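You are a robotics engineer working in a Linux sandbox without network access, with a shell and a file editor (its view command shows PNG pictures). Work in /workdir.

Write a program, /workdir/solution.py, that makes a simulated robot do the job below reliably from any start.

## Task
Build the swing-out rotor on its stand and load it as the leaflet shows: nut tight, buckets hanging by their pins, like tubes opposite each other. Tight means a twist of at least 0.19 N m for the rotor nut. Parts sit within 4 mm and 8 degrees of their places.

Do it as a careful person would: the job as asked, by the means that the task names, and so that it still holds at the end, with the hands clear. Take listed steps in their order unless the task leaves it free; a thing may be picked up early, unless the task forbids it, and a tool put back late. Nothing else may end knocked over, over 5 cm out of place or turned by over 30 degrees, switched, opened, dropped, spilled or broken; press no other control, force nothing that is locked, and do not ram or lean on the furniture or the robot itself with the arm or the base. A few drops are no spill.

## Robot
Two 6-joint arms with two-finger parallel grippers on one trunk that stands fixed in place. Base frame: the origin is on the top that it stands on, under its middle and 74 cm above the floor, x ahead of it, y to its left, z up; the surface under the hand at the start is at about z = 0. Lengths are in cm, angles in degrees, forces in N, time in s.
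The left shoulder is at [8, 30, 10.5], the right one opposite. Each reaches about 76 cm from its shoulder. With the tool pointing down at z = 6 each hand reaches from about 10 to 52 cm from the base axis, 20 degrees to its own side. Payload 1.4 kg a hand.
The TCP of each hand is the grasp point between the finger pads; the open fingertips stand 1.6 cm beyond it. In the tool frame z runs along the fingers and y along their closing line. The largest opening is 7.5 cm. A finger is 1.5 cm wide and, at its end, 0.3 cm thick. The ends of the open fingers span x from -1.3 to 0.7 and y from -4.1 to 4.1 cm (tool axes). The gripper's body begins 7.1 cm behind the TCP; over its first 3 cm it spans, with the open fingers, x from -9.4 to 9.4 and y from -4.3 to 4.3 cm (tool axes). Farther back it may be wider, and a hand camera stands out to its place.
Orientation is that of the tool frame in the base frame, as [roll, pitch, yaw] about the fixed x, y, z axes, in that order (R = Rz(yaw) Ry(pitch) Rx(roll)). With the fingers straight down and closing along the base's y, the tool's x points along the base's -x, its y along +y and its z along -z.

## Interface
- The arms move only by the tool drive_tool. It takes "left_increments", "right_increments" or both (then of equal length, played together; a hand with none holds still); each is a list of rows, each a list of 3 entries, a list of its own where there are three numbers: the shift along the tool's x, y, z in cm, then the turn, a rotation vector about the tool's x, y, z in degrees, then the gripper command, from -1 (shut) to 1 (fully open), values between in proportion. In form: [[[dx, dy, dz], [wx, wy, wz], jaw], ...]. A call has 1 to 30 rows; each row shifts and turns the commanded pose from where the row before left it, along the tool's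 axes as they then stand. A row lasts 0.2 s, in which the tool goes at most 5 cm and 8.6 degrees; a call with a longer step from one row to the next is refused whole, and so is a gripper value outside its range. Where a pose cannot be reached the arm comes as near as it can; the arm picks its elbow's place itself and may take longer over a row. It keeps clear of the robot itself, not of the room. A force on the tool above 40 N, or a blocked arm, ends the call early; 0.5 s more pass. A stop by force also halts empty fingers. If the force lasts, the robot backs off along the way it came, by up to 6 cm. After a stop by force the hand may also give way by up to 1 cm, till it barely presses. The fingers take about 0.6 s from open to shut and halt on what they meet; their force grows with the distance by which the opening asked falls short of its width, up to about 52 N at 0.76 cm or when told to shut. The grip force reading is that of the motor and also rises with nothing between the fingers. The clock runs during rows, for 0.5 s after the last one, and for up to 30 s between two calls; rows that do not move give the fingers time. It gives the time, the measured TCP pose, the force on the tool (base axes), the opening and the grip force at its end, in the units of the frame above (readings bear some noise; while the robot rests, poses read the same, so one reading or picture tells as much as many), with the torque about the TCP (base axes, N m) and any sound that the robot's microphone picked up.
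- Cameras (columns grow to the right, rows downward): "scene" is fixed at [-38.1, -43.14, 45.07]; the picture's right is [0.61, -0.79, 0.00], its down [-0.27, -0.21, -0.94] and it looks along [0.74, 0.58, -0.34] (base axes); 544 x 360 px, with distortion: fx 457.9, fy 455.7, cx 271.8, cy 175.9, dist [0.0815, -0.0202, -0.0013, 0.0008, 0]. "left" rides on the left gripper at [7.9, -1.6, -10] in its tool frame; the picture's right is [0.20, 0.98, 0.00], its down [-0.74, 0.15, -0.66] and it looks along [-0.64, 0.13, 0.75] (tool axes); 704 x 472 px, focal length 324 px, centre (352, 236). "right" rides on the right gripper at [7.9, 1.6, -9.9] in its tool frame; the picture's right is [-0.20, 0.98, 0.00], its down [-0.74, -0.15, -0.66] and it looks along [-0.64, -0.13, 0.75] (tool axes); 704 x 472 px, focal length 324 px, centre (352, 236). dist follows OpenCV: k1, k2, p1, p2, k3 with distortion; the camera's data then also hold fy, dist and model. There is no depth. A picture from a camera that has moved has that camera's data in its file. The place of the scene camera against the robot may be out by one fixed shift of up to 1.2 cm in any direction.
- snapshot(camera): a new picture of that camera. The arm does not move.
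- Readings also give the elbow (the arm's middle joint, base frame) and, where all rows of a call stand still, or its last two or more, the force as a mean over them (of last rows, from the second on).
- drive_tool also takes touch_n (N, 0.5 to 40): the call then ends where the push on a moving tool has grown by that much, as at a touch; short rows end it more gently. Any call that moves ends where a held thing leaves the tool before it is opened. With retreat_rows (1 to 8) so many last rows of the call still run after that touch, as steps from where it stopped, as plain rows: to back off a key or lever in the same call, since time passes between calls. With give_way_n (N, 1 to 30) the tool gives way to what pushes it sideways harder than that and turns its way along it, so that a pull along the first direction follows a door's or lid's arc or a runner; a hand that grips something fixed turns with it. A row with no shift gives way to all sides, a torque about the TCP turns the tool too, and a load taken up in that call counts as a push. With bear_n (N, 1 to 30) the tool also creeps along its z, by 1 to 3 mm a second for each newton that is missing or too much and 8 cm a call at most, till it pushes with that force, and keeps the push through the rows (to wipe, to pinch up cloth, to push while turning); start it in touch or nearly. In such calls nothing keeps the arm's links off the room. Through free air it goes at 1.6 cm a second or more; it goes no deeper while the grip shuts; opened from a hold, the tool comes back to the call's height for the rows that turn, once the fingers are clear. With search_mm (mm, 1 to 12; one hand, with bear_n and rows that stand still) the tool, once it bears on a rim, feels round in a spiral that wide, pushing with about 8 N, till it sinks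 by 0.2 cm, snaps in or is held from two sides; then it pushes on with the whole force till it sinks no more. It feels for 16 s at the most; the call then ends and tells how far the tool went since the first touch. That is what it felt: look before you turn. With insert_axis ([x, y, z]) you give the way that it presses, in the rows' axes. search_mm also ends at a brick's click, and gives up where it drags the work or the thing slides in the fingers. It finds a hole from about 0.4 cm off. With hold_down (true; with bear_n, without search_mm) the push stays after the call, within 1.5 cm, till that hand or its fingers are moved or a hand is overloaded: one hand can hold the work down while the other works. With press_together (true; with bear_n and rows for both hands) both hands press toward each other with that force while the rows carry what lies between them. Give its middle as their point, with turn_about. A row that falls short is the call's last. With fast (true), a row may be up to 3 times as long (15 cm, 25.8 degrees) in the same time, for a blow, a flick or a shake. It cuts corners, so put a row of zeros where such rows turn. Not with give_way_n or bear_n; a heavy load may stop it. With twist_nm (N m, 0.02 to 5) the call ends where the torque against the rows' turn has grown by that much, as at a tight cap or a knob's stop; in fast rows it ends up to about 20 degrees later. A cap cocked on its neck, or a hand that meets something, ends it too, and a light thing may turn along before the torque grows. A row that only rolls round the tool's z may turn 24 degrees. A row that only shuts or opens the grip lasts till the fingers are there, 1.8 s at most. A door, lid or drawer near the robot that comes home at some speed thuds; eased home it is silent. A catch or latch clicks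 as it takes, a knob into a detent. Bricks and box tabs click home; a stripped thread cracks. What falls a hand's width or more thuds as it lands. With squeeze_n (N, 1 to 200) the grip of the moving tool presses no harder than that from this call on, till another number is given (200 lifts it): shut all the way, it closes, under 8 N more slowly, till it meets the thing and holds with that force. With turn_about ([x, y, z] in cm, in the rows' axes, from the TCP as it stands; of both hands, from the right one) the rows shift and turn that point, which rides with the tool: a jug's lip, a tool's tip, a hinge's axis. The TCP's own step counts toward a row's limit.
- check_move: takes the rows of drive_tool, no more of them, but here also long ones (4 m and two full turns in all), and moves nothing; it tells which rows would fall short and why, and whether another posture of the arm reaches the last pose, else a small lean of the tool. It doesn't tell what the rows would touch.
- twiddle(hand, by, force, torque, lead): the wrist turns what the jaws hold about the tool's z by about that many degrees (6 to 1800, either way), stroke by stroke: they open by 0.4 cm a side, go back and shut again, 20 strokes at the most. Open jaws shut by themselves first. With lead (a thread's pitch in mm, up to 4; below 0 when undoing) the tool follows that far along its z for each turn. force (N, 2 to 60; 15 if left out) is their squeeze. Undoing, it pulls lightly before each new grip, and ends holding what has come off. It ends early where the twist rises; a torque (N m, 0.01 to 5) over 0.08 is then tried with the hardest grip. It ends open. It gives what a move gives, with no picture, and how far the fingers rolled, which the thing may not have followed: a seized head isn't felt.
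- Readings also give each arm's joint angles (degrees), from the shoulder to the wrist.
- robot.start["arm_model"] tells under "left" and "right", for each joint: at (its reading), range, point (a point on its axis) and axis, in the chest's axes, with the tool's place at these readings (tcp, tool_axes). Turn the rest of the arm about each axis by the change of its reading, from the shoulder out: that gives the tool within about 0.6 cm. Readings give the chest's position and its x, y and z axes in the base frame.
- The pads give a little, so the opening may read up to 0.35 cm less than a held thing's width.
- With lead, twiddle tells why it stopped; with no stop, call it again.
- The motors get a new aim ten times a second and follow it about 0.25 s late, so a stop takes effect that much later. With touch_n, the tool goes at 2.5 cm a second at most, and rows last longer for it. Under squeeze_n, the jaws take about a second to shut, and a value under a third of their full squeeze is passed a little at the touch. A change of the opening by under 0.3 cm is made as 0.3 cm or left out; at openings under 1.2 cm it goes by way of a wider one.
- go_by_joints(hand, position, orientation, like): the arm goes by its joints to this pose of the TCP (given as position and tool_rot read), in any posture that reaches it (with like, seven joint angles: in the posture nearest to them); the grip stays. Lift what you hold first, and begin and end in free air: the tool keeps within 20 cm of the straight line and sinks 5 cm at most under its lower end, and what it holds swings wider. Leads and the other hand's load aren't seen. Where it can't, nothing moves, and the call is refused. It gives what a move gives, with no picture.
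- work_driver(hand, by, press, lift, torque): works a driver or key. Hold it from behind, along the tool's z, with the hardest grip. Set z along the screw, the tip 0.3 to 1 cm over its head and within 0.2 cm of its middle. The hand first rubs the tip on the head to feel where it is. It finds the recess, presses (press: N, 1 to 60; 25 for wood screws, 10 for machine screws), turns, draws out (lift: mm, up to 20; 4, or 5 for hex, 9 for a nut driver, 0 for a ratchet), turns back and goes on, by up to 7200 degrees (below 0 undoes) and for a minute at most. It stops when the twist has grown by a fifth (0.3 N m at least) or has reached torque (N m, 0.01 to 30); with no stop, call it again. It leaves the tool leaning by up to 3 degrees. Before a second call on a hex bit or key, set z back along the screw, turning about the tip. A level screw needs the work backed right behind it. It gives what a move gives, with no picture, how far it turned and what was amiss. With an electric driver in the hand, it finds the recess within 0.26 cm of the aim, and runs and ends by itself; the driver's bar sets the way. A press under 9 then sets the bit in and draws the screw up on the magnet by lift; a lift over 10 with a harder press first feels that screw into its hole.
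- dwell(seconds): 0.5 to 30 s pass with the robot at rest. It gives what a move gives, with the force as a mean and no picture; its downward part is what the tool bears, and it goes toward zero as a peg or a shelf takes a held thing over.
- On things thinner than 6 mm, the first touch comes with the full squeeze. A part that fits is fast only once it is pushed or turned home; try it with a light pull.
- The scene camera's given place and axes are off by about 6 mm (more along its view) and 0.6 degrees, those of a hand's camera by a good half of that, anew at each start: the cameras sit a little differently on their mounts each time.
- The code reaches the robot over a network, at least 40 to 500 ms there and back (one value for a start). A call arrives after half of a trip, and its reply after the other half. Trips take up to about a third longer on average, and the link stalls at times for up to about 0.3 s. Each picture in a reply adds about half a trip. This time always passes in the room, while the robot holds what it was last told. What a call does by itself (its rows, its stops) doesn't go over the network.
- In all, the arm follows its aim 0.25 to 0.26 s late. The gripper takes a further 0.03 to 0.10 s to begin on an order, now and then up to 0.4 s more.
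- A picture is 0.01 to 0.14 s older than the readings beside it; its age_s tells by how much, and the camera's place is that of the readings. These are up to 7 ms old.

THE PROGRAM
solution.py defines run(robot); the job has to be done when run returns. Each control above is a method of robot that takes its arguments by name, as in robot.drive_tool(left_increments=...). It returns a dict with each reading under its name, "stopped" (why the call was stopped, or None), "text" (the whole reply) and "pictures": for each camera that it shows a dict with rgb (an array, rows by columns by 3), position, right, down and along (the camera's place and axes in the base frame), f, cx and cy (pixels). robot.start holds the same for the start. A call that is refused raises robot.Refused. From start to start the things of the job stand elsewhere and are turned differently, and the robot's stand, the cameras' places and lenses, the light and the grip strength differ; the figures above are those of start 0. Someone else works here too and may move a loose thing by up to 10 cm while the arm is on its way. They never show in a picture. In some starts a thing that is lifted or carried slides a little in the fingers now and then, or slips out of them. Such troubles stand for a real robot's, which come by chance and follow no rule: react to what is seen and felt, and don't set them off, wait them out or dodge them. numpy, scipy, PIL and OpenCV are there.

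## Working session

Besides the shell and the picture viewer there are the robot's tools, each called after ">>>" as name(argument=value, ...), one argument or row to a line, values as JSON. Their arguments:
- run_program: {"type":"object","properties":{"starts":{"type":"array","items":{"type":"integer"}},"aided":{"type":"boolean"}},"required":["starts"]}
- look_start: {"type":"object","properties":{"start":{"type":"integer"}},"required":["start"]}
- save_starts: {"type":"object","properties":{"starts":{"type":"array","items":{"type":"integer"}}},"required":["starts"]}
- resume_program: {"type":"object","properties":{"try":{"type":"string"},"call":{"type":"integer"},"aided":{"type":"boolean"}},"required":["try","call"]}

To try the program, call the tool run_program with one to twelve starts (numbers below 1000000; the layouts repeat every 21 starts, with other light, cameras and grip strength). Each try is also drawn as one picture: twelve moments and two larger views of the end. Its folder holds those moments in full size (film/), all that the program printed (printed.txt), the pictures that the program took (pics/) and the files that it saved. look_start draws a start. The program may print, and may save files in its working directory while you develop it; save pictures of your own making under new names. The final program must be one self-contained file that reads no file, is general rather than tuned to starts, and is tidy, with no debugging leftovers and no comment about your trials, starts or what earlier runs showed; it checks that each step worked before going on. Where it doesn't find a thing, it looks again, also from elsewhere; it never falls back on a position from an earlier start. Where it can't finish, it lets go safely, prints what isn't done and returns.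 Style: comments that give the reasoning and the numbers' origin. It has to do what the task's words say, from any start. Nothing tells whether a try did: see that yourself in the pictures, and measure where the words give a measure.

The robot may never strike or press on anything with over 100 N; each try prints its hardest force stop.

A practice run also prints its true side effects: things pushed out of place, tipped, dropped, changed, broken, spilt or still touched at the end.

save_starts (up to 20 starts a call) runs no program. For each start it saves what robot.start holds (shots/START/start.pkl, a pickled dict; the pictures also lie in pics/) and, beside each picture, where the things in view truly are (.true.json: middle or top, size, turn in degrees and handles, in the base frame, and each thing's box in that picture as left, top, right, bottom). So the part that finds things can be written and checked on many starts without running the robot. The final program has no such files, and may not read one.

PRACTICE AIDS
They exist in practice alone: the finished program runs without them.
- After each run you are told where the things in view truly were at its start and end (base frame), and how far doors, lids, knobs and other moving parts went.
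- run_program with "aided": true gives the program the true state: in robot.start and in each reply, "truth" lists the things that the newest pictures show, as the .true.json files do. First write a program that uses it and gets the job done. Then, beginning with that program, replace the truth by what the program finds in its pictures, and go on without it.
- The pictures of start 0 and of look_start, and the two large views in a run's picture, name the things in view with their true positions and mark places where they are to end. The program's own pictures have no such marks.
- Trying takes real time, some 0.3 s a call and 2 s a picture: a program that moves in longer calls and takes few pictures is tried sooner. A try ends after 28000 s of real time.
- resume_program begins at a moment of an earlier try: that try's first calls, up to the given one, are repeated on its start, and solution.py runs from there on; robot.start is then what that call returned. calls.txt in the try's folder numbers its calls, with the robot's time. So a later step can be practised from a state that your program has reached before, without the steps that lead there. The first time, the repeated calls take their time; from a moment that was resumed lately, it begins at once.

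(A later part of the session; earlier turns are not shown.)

```bash
cd /workdir && cat src/j_job.py
```

```text
# ---------------------------------------------------------------------------- the job

class Seat(collections.namedtuple("Seat", "parent local entry mouth within")):
    """A place for a part, at `local` in the parent thing's frame (or on the table).

    The part passes over the parent when it is `entry` higher, and begins to fit at `mouth`
    higher, where it should be `within` that much of the middle.
    """

    @property
    def frame(self):
        """Upright under the mouth, even if the parent is a bucket that hangs a little askew."""
        frame = self.parent.frame @ self.local if self.parent else self.local
        return upright(carry(frame, self.mouth * EZ) - self.mouth * EZ, yaw_of(frame))

    @property
    def chain(self):
        thing, chain = self.parent, []
        while thing:
            chain.append(thing)
            thing = thing.parent
        return chain


ROTOR_LEVEL = SHOULDER + COLLAR.height
WASHER_LEVEL = ROTOR_LEVEL + ROTOR.height
NUT_LEVEL = WASHER_LEVEL + WASHER.height
THREAD = 0.8  # the nut drops on to the stud until it is this far from the washer
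TWIST = 0.33  # N m beyond friction: 0.19 is asked, and the stand begins to spin at about 0.8
SLEEVE_FLOOR, TUBE_FLOOR = 0.75, 0.5  # of a sleeve in its bucket, and of a tube in its sleeve
ORDER = ([COLLAR], [ROTOR], [WASHER], [NUT], [BUCKET], [SLEEVE], TUBES)
MOST_TROUBLES = 5
HOVER = 1.4  # the room under a part, or under the fingertips, before they come down


def pick_lift(shape):
    """How high a hand stands over its grip to look, and to draw the part out."""
    return RACK.height + 1 if shape in TUBES else shape.height - GRIPS[shape].floor + HOVER


class Job(Lookout):
    tight = False

    def seats_for(self, shape):
        """The free seats for this kind of part, farthest first, as a hand reaches over the near."""
        world = self.world
        if shape is BUCKET:
            place = pose((FORK_RADIUS, 0, FORK_FLOOR + PIN_RADIUS - PIN_HEIGHT))
            seats = [Seat(world.of(ROTOR)[0], upright((0, 0, 0), yaw) @ place, 6.3, 1.0, 0.06)
                     for yaw in range(0, 360, 90)]
        elif shape is SLEEVE or shape in TUBES:
            holder, floor, within = ((BUCKET, SLEEVE_FLOOR, 0.06) if shape is SLEEVE
                                     else (SLEEVE, TUBE_FLOOR, 0.15))
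            seats = [Seat(thing, pose(floor * EZ), holder.height - floor, holder.height - floor,
                          within) for thing in world.of(holder) if thing.seat]
        else:
            level, mouth, within = {COLLAR: (SHOULDER, SHAFT_TOP, 0.09),
                                    ROTOR: (ROTOR_LEVEL, SHAFT_TOP, 0.05),
                                    WASHER: (WASHER_LEVEL, STUD_TOP, 0.05),
                                    NUT: (NUT_LEVEL + THREAD, STUD_TOP, 0.05)}[shape]
            seats = [Seat(world.of(STAND)[0], pose(level * EZ), STUD_TOP - level, mouth - level,
                          within)]
        done = [thing for thing in world.of(*(TUBES if shape in TUBES else [shape])) if thing.seat]

        def allowed(seat):
            # Seats side by side are 9 cm apart, opposite ones 12.7. Like tubes go opposite.
            apart = [(norm(seat.frame[:2, 3] - thing.place[:2]), thing.shape) for thing in done]
            return all(distance > 4 and (shape not in TUBES or (distance > 11) == (other is shape))
                       for distance, other in apart)

        return sorted(filter(allowed, seats), key=self.nearness)

    def nearness(self, seat):
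        return -norm(seat.frame[:3, 3] - self.arms[0].linkage.base)

    def under(self, seat):
        """What a seat rests on: the grips are made to pass it closely."""
        on_stand = seat.parent and seat.parent.shape is STAND
        return [thing for thing in self.world.things
                if thing is seat.parent or (on_stand and thing.parent is seat.parent)]

    def merits(self, arm, thing, frame=None, seat=None):
        """The merit of each grip on a part: where it stands or would stand, or in a seat."""
        shape = thing.shape
        frame = seat.frame if seat else thing.frame if frame is None else frame
        lift = seat.entry + HOVER if seat else pick_lift(shape)
        skip = [thing, *self.under(seat)] if seat else [thing, thing.parent]
        return self.planner.merit(arm, grips_on(shape, frame), lift, GRIPS[shape].width + SLACK, skip)

    def free_spots(self, thing):
        """Spots on the table, clear of all else, to set a part down on."""
        radius = thing.shape.radius
        width = int(4 * radius + 8)
        table = cv2.blur(self.table, (width, width)).ravel()
        spots = TABLE_GRID[(table > -0.1) & (TABLE_GRID % 2 == 0).all(1)]
        for other in self.world.things:
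            if other is not thing and other.parent is not self.arms[0] and other.parent is not self.arms[1]:
                low = other.shape.height if other.shape is not LEAFLET else 0
                points = carry(inv(other.frame), spots) * (1, 1, 0) + low / 8 * EZ
                spots = spots[other.shape.distance(points) > radius + 3.5 + 3 * (other.shape is STAND)]
        return spots[norm(spots - MAST_PLACE) > 14 + radius]

    def plan(self, thing, seat):
        """The best arm and grip for a part, and where it goes: to its seat, or first to a spot on
        the table for the other hand or a better grip. Returns merit, arm, grip and seat."""
        period = thing.shape.period if thing.turn_known else 0
        picks = {arm: self.merits(arm, thing) for arm in self.arms}
        tools = grips_on(thing.shape, thing.frame)
        for arm, tool in thing.failed:
            picks[arm] -= 3 * np.exp(-(norm(rotvec((tools @ inv(tool)).reshape(-1, 4, 4))) / 25) ** 2
                                     ).reshape(picks[arm].shape)
        ends = {arm: over_turns(self.merits(arm, thing, seat=seat), period) for arm in self.arms}
        if thing.shape not in TUBES:  # the close fits need a view from above
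            ends = {arm: np.where(PITCHES <= 42, end, -np.inf) for arm, end in ends.items()}
        options = [(picks[arm] + ends[arm], 0.0, arm, seat) for arm in self.arms]
        if thing.shape not in TUBES and max(option[0].max() for option in options) < 4:
            last = max(self.arms, key=lambda arm: ends[arm].max())
            spots = self.free_spots(thing)
            for arm in (arm for arm in self.arms if np.isfinite(picks[arm].max())):
                cost = sum((norm(spots - each.linkage.base * (1, 1, 0)) - best) ** 2
                           for each, best in ((last, 28), (arm, 33 + 10 * (arm is last))))
                for _ in range(min(5, len(spots))):
                    spot = spots[cost.argmin()]
                    cost[norm(spots - spot) < 5] = np.inf
                    there = {each: self.merits(each, thing, upright(spot)) for each in {arm, last}}
                    for k in range(int(period // 10) or 1):
                        put, take = (np.roll(there[each], -k, 0) if period else
                                     over_turns(there[each], 0) for each in (arm, last))
                        options.append(((picks[arm] + over_turns(put, period)) / 2,
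                                        (take + ends[last]).max() / 2 - 2.5, arm,
                                        Seat(None, upright(spot, YAWS[k]), 0.5, 0.0, 0.5)))
        merits, rest, arm, target = max(options, key=lambda option: option[0].max() + option[1])
        return merits.max() + rest, arm, np.unravel_index(merits.argmax(), merits.shape), target

    def inspect(self, thing, views):
        """Looks at a thing from close by, from different sides. Tells how often it was seen."""
        seen, used = 0, []
        for _ in range(views):
            top = thing.place + (thing.shape.height + 3) * EZ
            tools = pose(top, hand_axes(YAWS[:, None], PITCHES))
            merits = np.array([self.planner.merit(arm, tools, 1.3, OPEN, ()) for arm in self.arms])
            for yaw in used:
                merits -= 2 * np.exp(-(wrap(YAWS - yaw) / 35) ** 2)[:, None]
            if not np.isfinite(merits.max()):
                break
            arm, yaw, pitch = np.unravel_index(merits.argmax(), merits.shape)
            used.append(YAWS[yaw])
            self.move(self.arms[arm], tools[yaw, pitch], OPEN)
            seen += bool(self.look(self.arms[arm], thing)[0])
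        return seen

    def headroom(self, arm, tool, gap, least, *skip):
        """How far a hand can go straight up from a pose: at best until it is over all parts."""
        lifts = np.arange(least, max(12.5 - tool[2, 3], least + 0.5), 1.0)
        tools = raised(tool, lifts)
        free = (self.planner.leeway(arm, tools) > 2) & (self.planner.room(arm, tools, gap, None, skip) > 0.5)
        return lifts[max(np.cumprod(free).sum() - 1, 0)]

    def pick(self, arm, thing, grip):
        """Takes a part. Returns False, with empty hand, if it stands otherwise than planned."""
        shape, planned, turn_known = thing.shape, thing.frame, thing.turn_known
        width, _, squeeze = GRIPS[shape]
        low = shape.height - GRIPS[shape].floor + HOVER
        high = self.headroom(arm, grips_on(shape, planned)[grip], width + SLACK, pick_lift(shape), thing)
        for lift in [high, low] if high > low + 2 else [low]:
            goal = raised(grips_on(shape, thing.frame)[grip], lift)
            if lift == high or high <= low + 2:
                self.move(arm, goal, width + SLACK)
            else:
                arm.follow([goal])
            seen = self.look(arm, thing)[0]
            if seen is False or (seen is None and lift == low):
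                raise Trouble(f"the {shape.name} is not where it was")
            change = step_between(planned, thing.frame, thing.place)
            if (norm(change[:3]) > 1.2 or (shape.period and abs(change[5]) > 10)
                    or thing.turn_known != turn_known):
                return False
        if not turn_known:
            raise Trouble(f"the pins of the {shape.name} are not seen")
        if not arm.reaches(raised(grips_on(shape, thing.frame)[grip], -0.3)):
            raise Trouble(f"the arm does not get down to the {shape.name}")
        for _ in range(3):
            goal = grips_on(shape, thing.frame)[grip]
            arm.arrive(goal, goal[:3, 3], 0.12, tries=2)
            if self.look(arm, thing)[0] is False:
                raise Trouble(f"the {shape.name} has moved away")
            miss = grips_on(shape, thing.frame)[grip][:3, 3] - arm.true()[:3, 3]
            if norm(miss[:2]) < 0.22 and abs(miss[2]) < 0.12:
                break
        local = inv(arm.true()) @ thing.frame
        arm.shut(squeeze)
        if abs(arm.gap - width + 0.1) > 0.45:
            raise Trouble(f"the fingers missed the {shape.name}")
        # The pads set the part midway between them, and parallel to them.
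        held = carry(local, (GRIPS[shape].floor + 0.7) * EZ)
        local = pose(-held[1] * EY) @ about(held, np.degrees(np.cross(local[:3, 2], EY)
                                                             * -local[1, 2])) @ local
        self.world.put(thing, arm, local, spread((0.06, 0.06, 0.05), (0.7, 0.7, 1.5)))
        arm.load, thing.seat = thing, None
        arm.rise(high)
        return True

    def bring(self, arm, seat):
        """Brings the held part over its seat. Returns the turn in which it is to sit there."""
        thing = arm.load
        turns = np.arange(0, 360, thing.shape.period or 10)
        tools = np.array([seat.frame @ upright((0, 0, 0), turn) @ inv(thing.local) for turn in turns])
        merits = self.planner.merit(arm, tools, seat.entry + HOVER, arm.gap + 1.0, self.under(seat))
        if not np.isfinite(merits.max()):
            raise Trouble(f"the {thing.shape.name} cannot be brought to its place in this grip")
        self.move(arm, raised(tools[merits.argmax()], seat.entry + HOVER))
        return upright((0, 0, 0), turns[merits.argmax()])

    def sight(self, arm, seat):
        """Measures the held part and its seat in one picture."""
        self.world.loosen(arm.load, spread(0.01, 0.2))
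        seen = self.look(arm, arm.load, *seat.chain)
        if not seen[0]:
            raise Trouble(f"the {arm.load.shape.name} is not seen in the hand")
        if seat.parent and not any(seen[1:]):
            raise Trouble(f"the {seat.parent.shape.name} is not where it was")

    def line_up(self, arm, seat, turn, height):
        """Holds the part this high over its seat, and corrects until a picture agrees."""
        for _ in range(4):
            wanted = raised(seat.frame @ turn, height)
            arm.arrive(wanted @ inv(arm.load.local), wanted[:3, 3], seat.within)
            self.sight(arm, seat)
            miss = step_between(arm.load.frame, raised(seat.frame @ turn, height), arm.load.place)
            twist = abs(miss[5]) if arm.load.shape.period else 0
            if norm(miss[:2]) < 1.3 * seat.within and norm(miss[3:5]) < 1.5 and twist < 1:
                break

    def height_over(self, arm, seat):
        return arm.load.place[2] - seat.frame[2, 3]

    def lower(self, arm, seat, level):
        """Lowers the held part to a level over its seat. Tells if it got there."""
        start, aim = self.height_over(arm, seat), arm.aim
        for asked in np.linspace(start, level, int((start - level) / 1.3) + 2)[1:]:
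            arm.run([raised(aim, z - start) for z in
                     np.linspace(start + arm.aim[2, 3] - aim[2, 3], asked, 4)[1:]])
            # The arm gives way by 1 cm to 10 N, so a part that is held up is pressed gently.
            for size in (0.1, 0.2, 0.3, None):
                if self.height_over(arm, seat) < asked + 0.22:
                    break
                if size is None:
                    return False
                self.wiggle(arm, seat, size)
        return True

    def wiggle(self, arm, seat, size):
        """Feels round for the hole, rocking the part so that it does not jam."""
        aim, angles = arm.aim, np.arange(12) * 60.0
        rocked = arm.shake(aim, arm.load.place, 1.2 * np.sin(np.radians(angles * 1.5 + 45)))
        arm.run([*(pose(size * heading(angle)) @ each for angle, each in zip(angles, rocked)), aim])

    def insert(self, arm, seat):
        """Puts the held part into its seat."""
        turn = self.bring(arm, seat)
        self.sight(arm, seat)
        if seat.parent is None:
            self.line_up(arm, seat, turn, 0.7)
            arm.rise(-0.2 - self.height_over(arm, seat))
            return turn
        for _ in range(4):
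            if seat.entry > seat.mouth + 1:
                self.line_up(arm, seat._replace(within=0.12), turn, seat.entry + 0.3)
            self.line_up(arm, seat, turn, seat.mouth + 0.25)
            if self.lower(arm, seat, max(seat.mouth - 0.55, 0)) and self.lower(arm, seat, -0.05):
                return turn
            arm.rise(seat.mouth + 0.5 - self.height_over(arm, seat))
            self.sight(arm, seat)
        raise Trouble(f"the {arm.load.shape.name} does not go into its place")

    def let_go(self, arm, seat, turn):
        """Opens, draws back, and checks that the part sits where it should."""
        thing = arm.load
        arm.set_opening(arm.gap + 1.1)
        arm.load = None
        loose = {BUCKET: (2, 2, 1), SLEEVE: 0.7, ROTOR: (0.3, 0.3, 2)}.get(thing.shape, 1.0)
        if seat.parent:
            self.world.put(thing, seat.parent, seat.local @ turn, spread(0.07, loose))
        else:
            self.world.put(thing, None, seat.local @ turn, standing(thing.shape, 0.4))
        arm.rise(thing.shape.height - GRIPS[thing.shape].floor + HOVER)
        if not self.look(arm, thing, *seat.chain)[0]:
            raise Trouble(f"the {thing.shape.name} is not seen in its place")
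        if seat.parent:
            if norm(thing.local[:3, 3] - seat.local[:3, 3]) > 0.35:
                raise Trouble(f"the {thing.shape.name} does not sit right")
            thing.seat = seat

    def fit_one(self, shapes):
        """Brings one part of these kinds to its seat, or a step nearer to it."""
        pairs = [(thing, seat) for shape in shapes for seat in self.seats_for(shape)
                 for thing in self.world.of(shape) if not thing.seat]
        pairs.sort(key=lambda pair: (round(self.nearness(pair[1]), 1),
                                     norm(pair[0].place - self.arms[0].linkage.base)))
        for thing, seat in pairs:
            merit, arm, grip, target = self.plan(thing, seat)
            if np.isfinite(merit):
                break
        else:
            raise Trouble(f"no {shapes[0].name} can be reached")
        tool = grips_on(thing.shape, thing.frame)[grip]
        try:
            if self.pick(arm, thing, grip):
                turn = self.insert(arm, target)
                self.let_go(arm, target, turn)
        except Trouble:
            thing.failed.append((arm, tool))
            raise

    def stroke_for(self, nut):
        """The arm, first yaw, pitch and sweep of the best clockwise stroke round the nut."""
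        seat = nut.seat._replace(local=pose(NUT_LEVEL * EZ), entry=THREAD + 1)
        merits = np.array([self.merits(arm, nut, seat=seat) for arm in self.arms])
        worst = np.minimum.accumulate([np.roll(merits, k, 1) for k in range(19)])
        worst = worst + 1.2 * np.sqrt(np.arange(19))[:, None, None, None]
        steps, arm, yaw, pitch = np.unravel_index(worst.argmax(), worst.shape)
        if steps < 3:
            raise Trouble("there is no room to turn the nut")
        return self.arms[arm], yaw, pitch, 10.0 * steps

    def nut_height(self, arm, nut):
        """Measures how far the nut still is from the washer."""
        self.world.loosen(nut, spread((0.01, 0.01, 0.07), 0.2))
        if not self.look(arm, nut, nut.parent)[0]:
            raise Trouble("the nut is not seen on its stud")
        return nut.local[2, 3] - NUT_LEVEL

    def tighten(self):
        """Runs the nut down, stroke by stroke, until twice running it stops the hand at its seat."""
        nut, opening = self.world.of(NUT)[0], GRIPS[NUT].width + SLACK
        arm, yaw, pitch, sweep = self.stroke_for(nut)
        turns = np.linspace(0, -sweep, int(sweep / 7.5) + 1)

        def tools():
            first = grips_on(NUT, upright(nut.place, yaw_of(nut.seat.frame)))[yaw, pitch]
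            return np.array([about(nut.place, turn * EZ) @ first for turn in turns])

        at = len(turns) // 2
        self.move(arm, raised(tools()[at], NUT.height + 1), opening)
        heights, stops = [self.nut_height(arm, nut)], 0
        # The thread's pitch is 1.25 mm, so 6.5 turns lead down; twice as many are allowed.
        for _ in range(int(13 * 360 / sweep)):
            arm.follow(tools()[at::-1])
            heights.append(self.nut_height(arm, nut))
            arm.arrive(tools()[0], nut.place, 0.15, tries=2)
            # The fingers slip at 0.015 N m for each newton of squeeze, which spares the thread.
            near_seat = sum(height < 0.2 for height in heights)
            arm.shut(25 if heights[-1] > 0.35 else 38 if near_seat < 2 + 900 / sweep else 200)
            press = 0.25 if heights[-1] > THREAD - 0.15 else 0.08
            stopped = arm.play(arm.aims_for(raised(tools(), -press)), twist_nm=TWIST)
            at = norm(rotvec(tools() @ inv(arm.true()))).argmin()
            arm.set_opening(opening)
            stops = stops + 1 if stopped and "twist" in stopped else 0
            if stops == 2:
                arm.rise(NUT.height + 1)
                if self.nut_height(arm, nut) > 0.25:
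                    raise Trouble("the nut jams before it is down")
                nut.seat, self.tight = nut.seat._replace(local=pose(NUT_LEVEL * EZ)), True
                return
        raise Trouble("the nut does not get tight")

    def recover(self):
        """After a trouble: lifts the hands clear, and puts down what one still holds."""
        for arm in self.arms:
            if arm.parked:
                continue
            arm.run([arm.aim] * 3)
            thing = arm.load
            if thing and abs(arm.gap - GRIPS[thing.shape].width) > 0.6:
                self.lose(thing)
                arm.load = None
            if not arm.load and arm.opening == 0 and arm.gap > 0.4:
                arm.set_opening(arm.gap + 1.1)
            arm.rise(self.headroom(arm, arm.true(), arm.gap, 0.5, *self.world.of(*PARTS)))

    def open_step(self):
        """The kinds of part of the first step that is not done; None if all are."""
        for shapes in ORDER:
            done = sum(bool(thing.seat) for thing in self.world.of(*shapes))
            if done < sum(shape.count for shape in shapes) or (NUT in shapes and not self.tight):
                return shapes
        return None

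    def work(self):
        troubles, shaken = collections.Counter(), False
        while shapes := self.open_step():
            try:
                if shaken:
                    self.recover()
                self.search(shapes)
                if NUT in shapes and any(nut.seat for nut in self.world.of(NUT)):
                    self.tighten()
                else:
                    self.fit_one(shapes)
                shaken = False
            except Trouble as trouble:
                print(trouble)
                troubles[shapes[0]] += 1
                shaken = True
                if troubles[shapes[0]] > MOST_TROUBLES:
                    raise

    def build(self):
        self.survey()
        self.search(PARTS)
        self.inspect(self.world.of(STAND)[0], 2)
        self.work()


def run(robot):
    Job(robot).build()
```

```bash
cd /workdir && cat src/g_arm.py src/h_plan.py
```

```text
# ---------------------------------------------------------------------------- moving an arm

class Arm(Hand):
    """Drives one arm through true poses."""

    # A swing that dies away leaves each joint in the middle of its band of friction.
    SHAKE = np.repeat((2.0, -1.5, 1.1, -0.8, 0.5, -0.25, 0.0), 2)
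    SHAKE_AXES = unit(np.array(list(itertools.product((1, 2, 3), range(-3, 4), range(-3, 4))), float))
    DROP = 1.2  # the last stretch of every approach leads down, so that friction acts alike

    def __init__(self, robot, side):
        super().__init__(robot.start, side)
        self.robot = robot
        self.aim = self.read  # the commanded pose, which the rows' increments add to
        self.lag = np.zeros(6)  # by how much the joints' aims must lead, coming down
        self.opening, self.squeeze = OPEN, 200
        self.gap = robot.start[side + "_finger_gap"]
        self.load = None
        self.parked = False

    def take_in(self, reply):
        self.reply = reply
        self.read, self.gap = self.pose_in(reply), reply[self.side + "_finger_gap"]

    def begin(self):
        """The commanded pose is not told, so this sets it: a little over the present one."""
        start, aim = self.robot.start, raised(self.read, 2.0)
        try:
            self.take_in(self.robot.go_by_joints(hand=self.side, position=aim[:3, 3].tolist(),
                                                 orientation=start[self.side + "_tool_rot"],
                                                 like=start[self.side + "_joint angles"]))
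            self.aim = self.read if self.reply["stopped"] else aim
        except self.robot.Refused:
            pass  # then it is within a centimetre of the reading, which arrive() makes up for

    def rows(self, aims):
        steps = inv(np.array([self.aim, *aims[:-1]])) @ np.array(aims)
        jaw = float(2 * self.opening / OPEN - 1)
        return {self.side + "_increments": [[step[:3, 3].tolist(), rotvec(step).tolist(), jaw]
                                            for step in steps]}

    def reaches(self, tool):
        """Asks the robot, which keeps a margin of its own from its body."""
        return "fall short" not in self.robot.check_move(**self.rows(self.aims_for([tool])))["text"]

    def play(self, aims, **options):
        """Commands one pose a row. Returns why the robot stopped early, if it did."""
        self.parked = False
        for first in range(0, len(aims), 30):
            part = aims[first:first + 30]
            self.take_in(self.robot.drive_tool(**self.rows(part), squeeze_n=self.squeeze, **options))
            self.aim = part[-1]
            if self.reply["stopped"]:
                self.aim = self.read
                return self.reply["stopped"]
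        return None

    def aims_for(self, tools):
        reads = self.to_read(np.array(tools))
        steps = self.effects(reads)[:, :, :6] @ self.lag
        return pose(reads[:, :3, 3] + steps[:, :3], rot(steps[:, 3:]) @ reads[:, :3, :3])

    def run(self, aims, **options):
        """Plays aims, with further rows between those too far apart, and comes to rest."""
        aims = [self.aim, *aims]
        stopped = self.play([*(aim for pair in zip(aims, aims[1:]) for aim in between(*pair, 4, 8)),
                             aims[-1]], **options)
        if stopped:
            raise Trouble(f"the {self.side} arm was stopped: {stopped}")

    def follow(self, tools, opening=None):
        self.opening = self.opening if opening is None else opening
        self.run(self.aims_for(tools))
        if norm(self.true()[:3, 3] - tools[-1][:3, 3]) > 2.5:
            self.aim = self.read
            raise Trouble(f"the {self.side} arm fell short")

    def rise(self, height):
        """Moves straight up, or down; slowly at first, while a part may still be in its hole."""
        self.run([raised(self.aim, math.copysign(z, height))
                  for z in [*np.arange(0.3, abs(height), 0.9), abs(height)]])

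    def set_opening(self, opening):
        self.opening = min(opening, OPEN)
        self.run([self.aim])

    def shut(self, squeeze):
        self.squeeze, self.opening = squeeze, 0.0
        self.run([self.aim] * 2)

    def shake(self, aim, pivot, amounts):
        """Aims that swing about the pivot, round the axis that stirs all joints best."""
        joints = lever(pivot - aim[:3, 3]) @ self.effects(aim[None])[0, :, :6]
        swing = self.linkage.solve(aim[None])[2][0, 1]  # the shoulder's axis
        axes = self.SHAKE_AXES @ np.array([swing, np.cross(swing, EZ), EZ])
        stir = abs(np.linalg.pinv(joints, 1e-3)[:, 3:] @ axes.T).min(0)
        axis = axes[stir.argmax()] * min(0.8 / stir.max(), 1.8)
        return [about(pivot, amount * axis) @ aim for amount in amounts]

    def arrive(self, goal, pivot, within, tries=4):
        """Comes down to a pose until the pivot, which rides with the tool, is that near its place."""
        miss = step_between(self.true(), goal, pivot)
        for attempt in range(tries):
            aim = self.aims_for([goal])[0]
            top = raised(aim, self.DROP)
            above = raised(self.aim, max(top[2, 3] - self.aim[2, 3], 0))
            # A small miss is mended without the swing, which scatters by half a millimetre itself.
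            rough = norm(miss[:2]) > 0.22 or norm(miss[3:]) > 1.3
            swing = self.shake(top, pivot + self.DROP * EZ, self.SHAKE) if rough else []
            self.run([above, top, *swing, *raised(aim, self.DROP * np.array([0.7, 0.4, 0.2, 0.07, 0]))])
            miss = step_between(self.true(), goal, pivot)
            if norm(miss[:3]) > (1.0 if attempt else 2.2):
                raise Trouble(f"the {self.side} hand is held back")
            joints = lever(pivot - self.read[:3, 3]) @ self.effects(self.read[None])[0, :, :6]
            self.lag = np.clip(self.lag + np.linalg.pinv(joints, 1e-3) @ miss, -3, 3)
            if norm(miss[:3] * (1, 1, 0.4)) < within and norm(miss[3:]) < 0.6 + 6 * within:
                return
# ---------------------------------------------------------------------------- planning

# Balls that fill a finger, as (x, distance outward from the pad, z, radius), and the hand behind.
FINGER_BALLS = np.array([(x, out, z, radius) for xs, out, z, radius in (
    ((-0.5, 0.35), 0.1, 1.2, 0.3), ((-1.2, -0.4, 0.35), 0.15, 0.3, 0.42),
    ((-2.0, -0.9, 0.2), 0.25, -1.0, 0.6), ((-3.1, -1.6, 0.0), 0.5, -2.5, 0.85),
    ((-5.2, -2.8, -0.3), 0.85, -4.2, 1.2), ((-7.5, -4.2, -0.7), 1.3, -6.1, 1.55)) for x in xs])
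BODY_BALLS = np.array([(x, y, -9.0, 2.4) for x in (-7.2, -4.4, -1.6) for y in (-2.4, 2.4)]
                      + [(-4.4, 0, -13, 3.5), (-4.4, 0, -17, 3.8), (-8, 0, -17, 3.5), (3, 0, -12, 2)])
PAD = np.array([-0.1, 0, 0.9])  # the point of the pads that is set on a part's axis
ARM_FOOT = Shape("foot", 2, 5.6, 14.5).drum(5.6, 0, 14.5)
MAST = Shape("mast", 1, 10.0, 70.0).drum(5.2, 0, 10).box((-10, -3, 0), (1.5, 3, 70))
MAST_PLACE = (-2, 0, 0)  # the robot's camera mast, between the arms
YAWS, PITCHES = np.arange(0, 360, 10.0), np.arange(-12, 73, 6.0)
PARKED = (55, 21, 22, 0, 18)
SLACK = 1.5  # by this much the fingers open wider than a part


def mirrored(arm, posture):
    """A posture of the left arm, as Planner.posture() gives it, for either arm."""
    return np.array(posture, float) * (1 if arm.side == "left" else (-1, 1, 1, -1, 1))


def grips_on(shape, frame):
    """Tool poses that hold an upright part, for each of YAWS (from its own) and PITCHES."""
    axes = hand_axes(yaw_of(frame) + YAWS[:, None], PITCHES)
    dip = (-(FINGER_OUTLINE[1:4] - PAD) @ axes[..., 2, :, None])[..., 0].max(-1)
    pad = frame[:3, 3] + np.multiply.outer(GRIPS[shape].floor + dip, frame[:3, 2])
    return pose(pad - axes @ PAD, axes)


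def over_turns(merits, period):
    """For each of YAWS, the best merit among the turns that leave a part looking the same."""
    return np.max([np.roll(merits, k, 0) for k in range(0, len(YAWS), int(period // 10) or 1)], 0)


def load_balls(thing):
    """Balls that fill a held part, in the tool frame."""
    shape = thing.shape
    if shape is ROTOR:
        middles, radius = np.r_[ring(7, 0.6, 8), ring(4.2, 0.6, 8), ring(1.5, 0.6, 4)], 1.2
    else:
        radius = shape.radius + 0.5 * (shape is BUCKET)
        lowest = min(0.8 * radius, shape.height / 2)
        middles = np.outer(np.arange(lowest, shape.height, radius), EZ)
    return np.c_[carry(thing.local, middles), np.full(len(middles), radius)]


class Planner:
    """Judges poses by reach and by room, and finds ways between them."""

    def __init__(self):
        self.world = None
        self.random = np.random.default_rng(0)

    def balls(self, arm, tools, gap, load=None):
        """Middles and radii of the balls that fill the arm: hand and load first, then links."""
        fingers = [(FINGER_BALLS + (0, gap / 2, 0, 0)) * (1, side, 1, 1) for side in (1, -1)]
        camera = [*arm.eye.mount[:3, 3] - 0.5 * arm.eye.mount[:3, 2], 2.3]
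        own = np.vstack([*fingers, BODY_BALLS, camera, *([load_balls(load)] if load else [])])
        joints = arm.linkage.solve(tools)[1]
        links = [joints[:, k] + share * (joints[:, k + 1] - joints[:, k])
                 for k in (1, 2) for share in (0.4, 0.6, 0.8, 1.0)]
        return (np.concatenate([carry(tools, own[:, :3]), np.stack(links, 1)], 1),
                np.r_[own[:, 3], [4.2] * len(links)])

    def room(self, arm, tools, gap, load=None, skip=()):
        """For each tool pose, the least distance of arm and load from everything else."""
        middles, radii = self.balls(arm, tools, gap, load)
        hand = np.arange(len(radii)) < len(radii) - 8
        apart = np.minimum(middles[..., 2] - radii, 4.0)
        apart[:, :2 * len(FINGER_BALLS)] += 1.0  # the fingers are meant to come near the table
        other = next(each for each in self.world.hands if each is not arm)
        solids = [(thing.shape, thing.frame, True) for thing in self.world.things
                  if thing not in skip and thing is not arm.load]
        solids += [(MAST, pose(MAST_PLACE), True),
                   (ARM_FOOT, pose(other.linkage.base * (1, 1, 0)), True),
                   (ARM_FOOT, pose(arm.linkage.base * (1, 1, 0)), hand)]
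        for shape, frame, which in solids:
            reach = math.hypot(shape.radius, shape.height / 2) + radii + 2
            near = which & (norm(middles - carry(frame, shape.height / 2 * EZ)) < reach)
            if near.any():
                distance = shape.distance(carry(inv(frame), middles[near]))
                distance -= np.broadcast_to(radii, near.shape)[near] + 0.6 * (shape is LEAFLET)
                apart[near] = np.minimum(apart[near], distance)
        # One arm moves at a time, while the other is parked.
        other_middles, other_radii = self.balls(other, self.parking(other)[None], 0.0)
        big = other_radii > 1.1
        for middle, radius in zip(other_middles[0, big], other_radii[big]):
            if norm(tools[:, :3, 3] - middle).min() < 35:
                apart = np.minimum(apart, norm(middles - middle) - radii - radius - 2)
        # The hand's camera stands out toward the arm's own links.
        camera = 2 * len(FINGER_BALLS) + len(BODY_BALLS)
        own = norm(middles[:, ~hand] - middles[:, camera, None]).min(1) - 6.0
        own = np.minimum(own, ARM_FOOT.distance(middles[:, camera] - arm.linkage.base * (1, 1, 0)) - 3.3)
        return np.minimum(apart.min(1), own)

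    def leeway(self, arm, tools):
        return arm.linkage.leeway(arm.to_read(tools, 1))[0]

    def merit(self, arm, tools, lift, gap, skip):
        """How good each pose is to work at and to leave upward; -inf where it will not do."""
        shape, tools = tools.shape[:-2], tools.reshape(-1, 4, 4)
        leeway = np.minimum(self.leeway(arm, tools), self.leeway(arm, raised(tools, lift)))
        room = np.where(leeway > 1.5, 4.0, -1.0)
        for height in (0, 1.2, *np.arange(3, lift, 2.5), lift):
            fit = room > 0.3
            if fit.any():
                room[fit] = np.minimum(room[fit], self.room(arm, raised(tools[fit], height), gap,
                                                            skip=skip))
        outward = unit((tools[:, :3, 3] - arm.linkage.base) * (1, 1, 0))
        askew = np.degrees(np.arccos(np.clip((np.cross(tools[:, :3, 1], EZ) * outward).sum(1), -1, 1)))
        pitch = np.degrees(np.arccos(np.clip(-tools[:, 2, 2], -1, 1)))
        # A steep hand sees a seat best, and one in line with its arm moves most truly.
        merit = (2 * np.minimum(room, 1.6) + 0.3 * np.minimum(leeway, 6) - (askew / 70) ** 2
                 - (pitch / 28) ** 2)
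        return np.where(room > 0.3, merit, -np.inf).reshape(shape)

    @staticmethod
    def posture(arm, tool):
        """Bearing, distance, height, yaw from the bearing and pitch: the terms of a way."""
        x, y, _ = tool[:3, 3] - arm.linkage.base
        bearing, (yaw, pitch) = math.degrees(math.atan2(y, x)), hand_angles(tool)
        return np.array([bearing, math.hypot(x, y), tool[2, 3], wrap(yaw - bearing), pitch])

    @staticmethod
    def tools_at(arm, postures):
        bearing, out, height, yaw, pitch = np.array(postures, float).T
        places = arm.linkage.base * (1, 1, 0) + out[:, None] * heading(bearing)
        return pose(places + np.outer(height, EZ), hand_axes(bearing + yaw, pitch))

    def parking(self, arm):
        return self.tools_at(arm, [mirrored(arm, PARKED)])[0]

    @staticmethod
    def leg(start, end):
        """Postures from one to another, a row of at most 2.5 cm and 6 degrees apart."""
        change = end - start
        length = norm(change[:3] * (math.radians(max(start[1], end[1])), 1, 1))
        turn = math.hypot(max(abs(change[0] + change[3]), abs(change[3])), change[4])
        count = int(max(length / 2.5, turn / 6)) + 1
        return start + np.outer(np.arange(1, count + 1) / count, change)

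    def route(self, arm, goal, gap):
        """Tool poses that lead to the goal: straight if possible, else higher and farther in."""
        ends = np.array([arm.true(), goal])
        start, end = (self.posture(arm, tool) for tool in ends)
        end_room = self.room(arm, ends, gap, arm.load) - 0.15
        least_leeway = min(1.5, self.leeway(arm, ends).min() - 0.5)

        def free(legs):
            tools = self.tools_at(arm, np.vstack(legs))
            away = norm(tools[:, None, :3, 3] - ends[:, :3, 3])
            needed = np.minimum((end_room + 0.25 * away).min(1), 1.4)
            good = self.leeway(arm, tools) > least_leeway
            if good.any():
                good[good] = self.room(arm, tools[good], gap, arm.load) > needed[good]
            return [part.all() for part in np.split(good, np.cumsum([len(leg) for leg in legs])[:-1])]

        def stops(posture, count):
            """Postures in free air that can be reached straight from this one."""
            rise, back, unwind, tip = self.random.random((4, count)) ** np.c_[[0.8, 2.5, 2, 2]]
            tried = posture + np.c_[self.random.normal(0, 12, count) * back,
                                    -back * (posture[1] - 20), rise * max(4, 30 - posture[2]),
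                                    -unwind * posture[3], tip * (38 - posture[4])]
            return [posture, *tried[free([self.leg(posture, each) for each in tried])]]

        way = [self.leg(start, end)]
        for count in (12, 40, 120, None):
            if all(free(way)):
                return [*self.tools_at(arm, np.vstack(way))[:-1], goal]
            if count:
                ways = [[self.leg(start, a), self.leg(a, b), self.leg(b, end)]
                        for a, b in itertools.product(stops(start, count), stops(end, count))]
                ways = sorted(ways, key=lambda legs: sum(map(len, legs)))[::len(ways) // 100 + 1]
                way = next(itertools.compress(ways, free([legs[1] for legs in ways])), way)
        raise NoWay(f"no free way for the {arm.side} arm")
```

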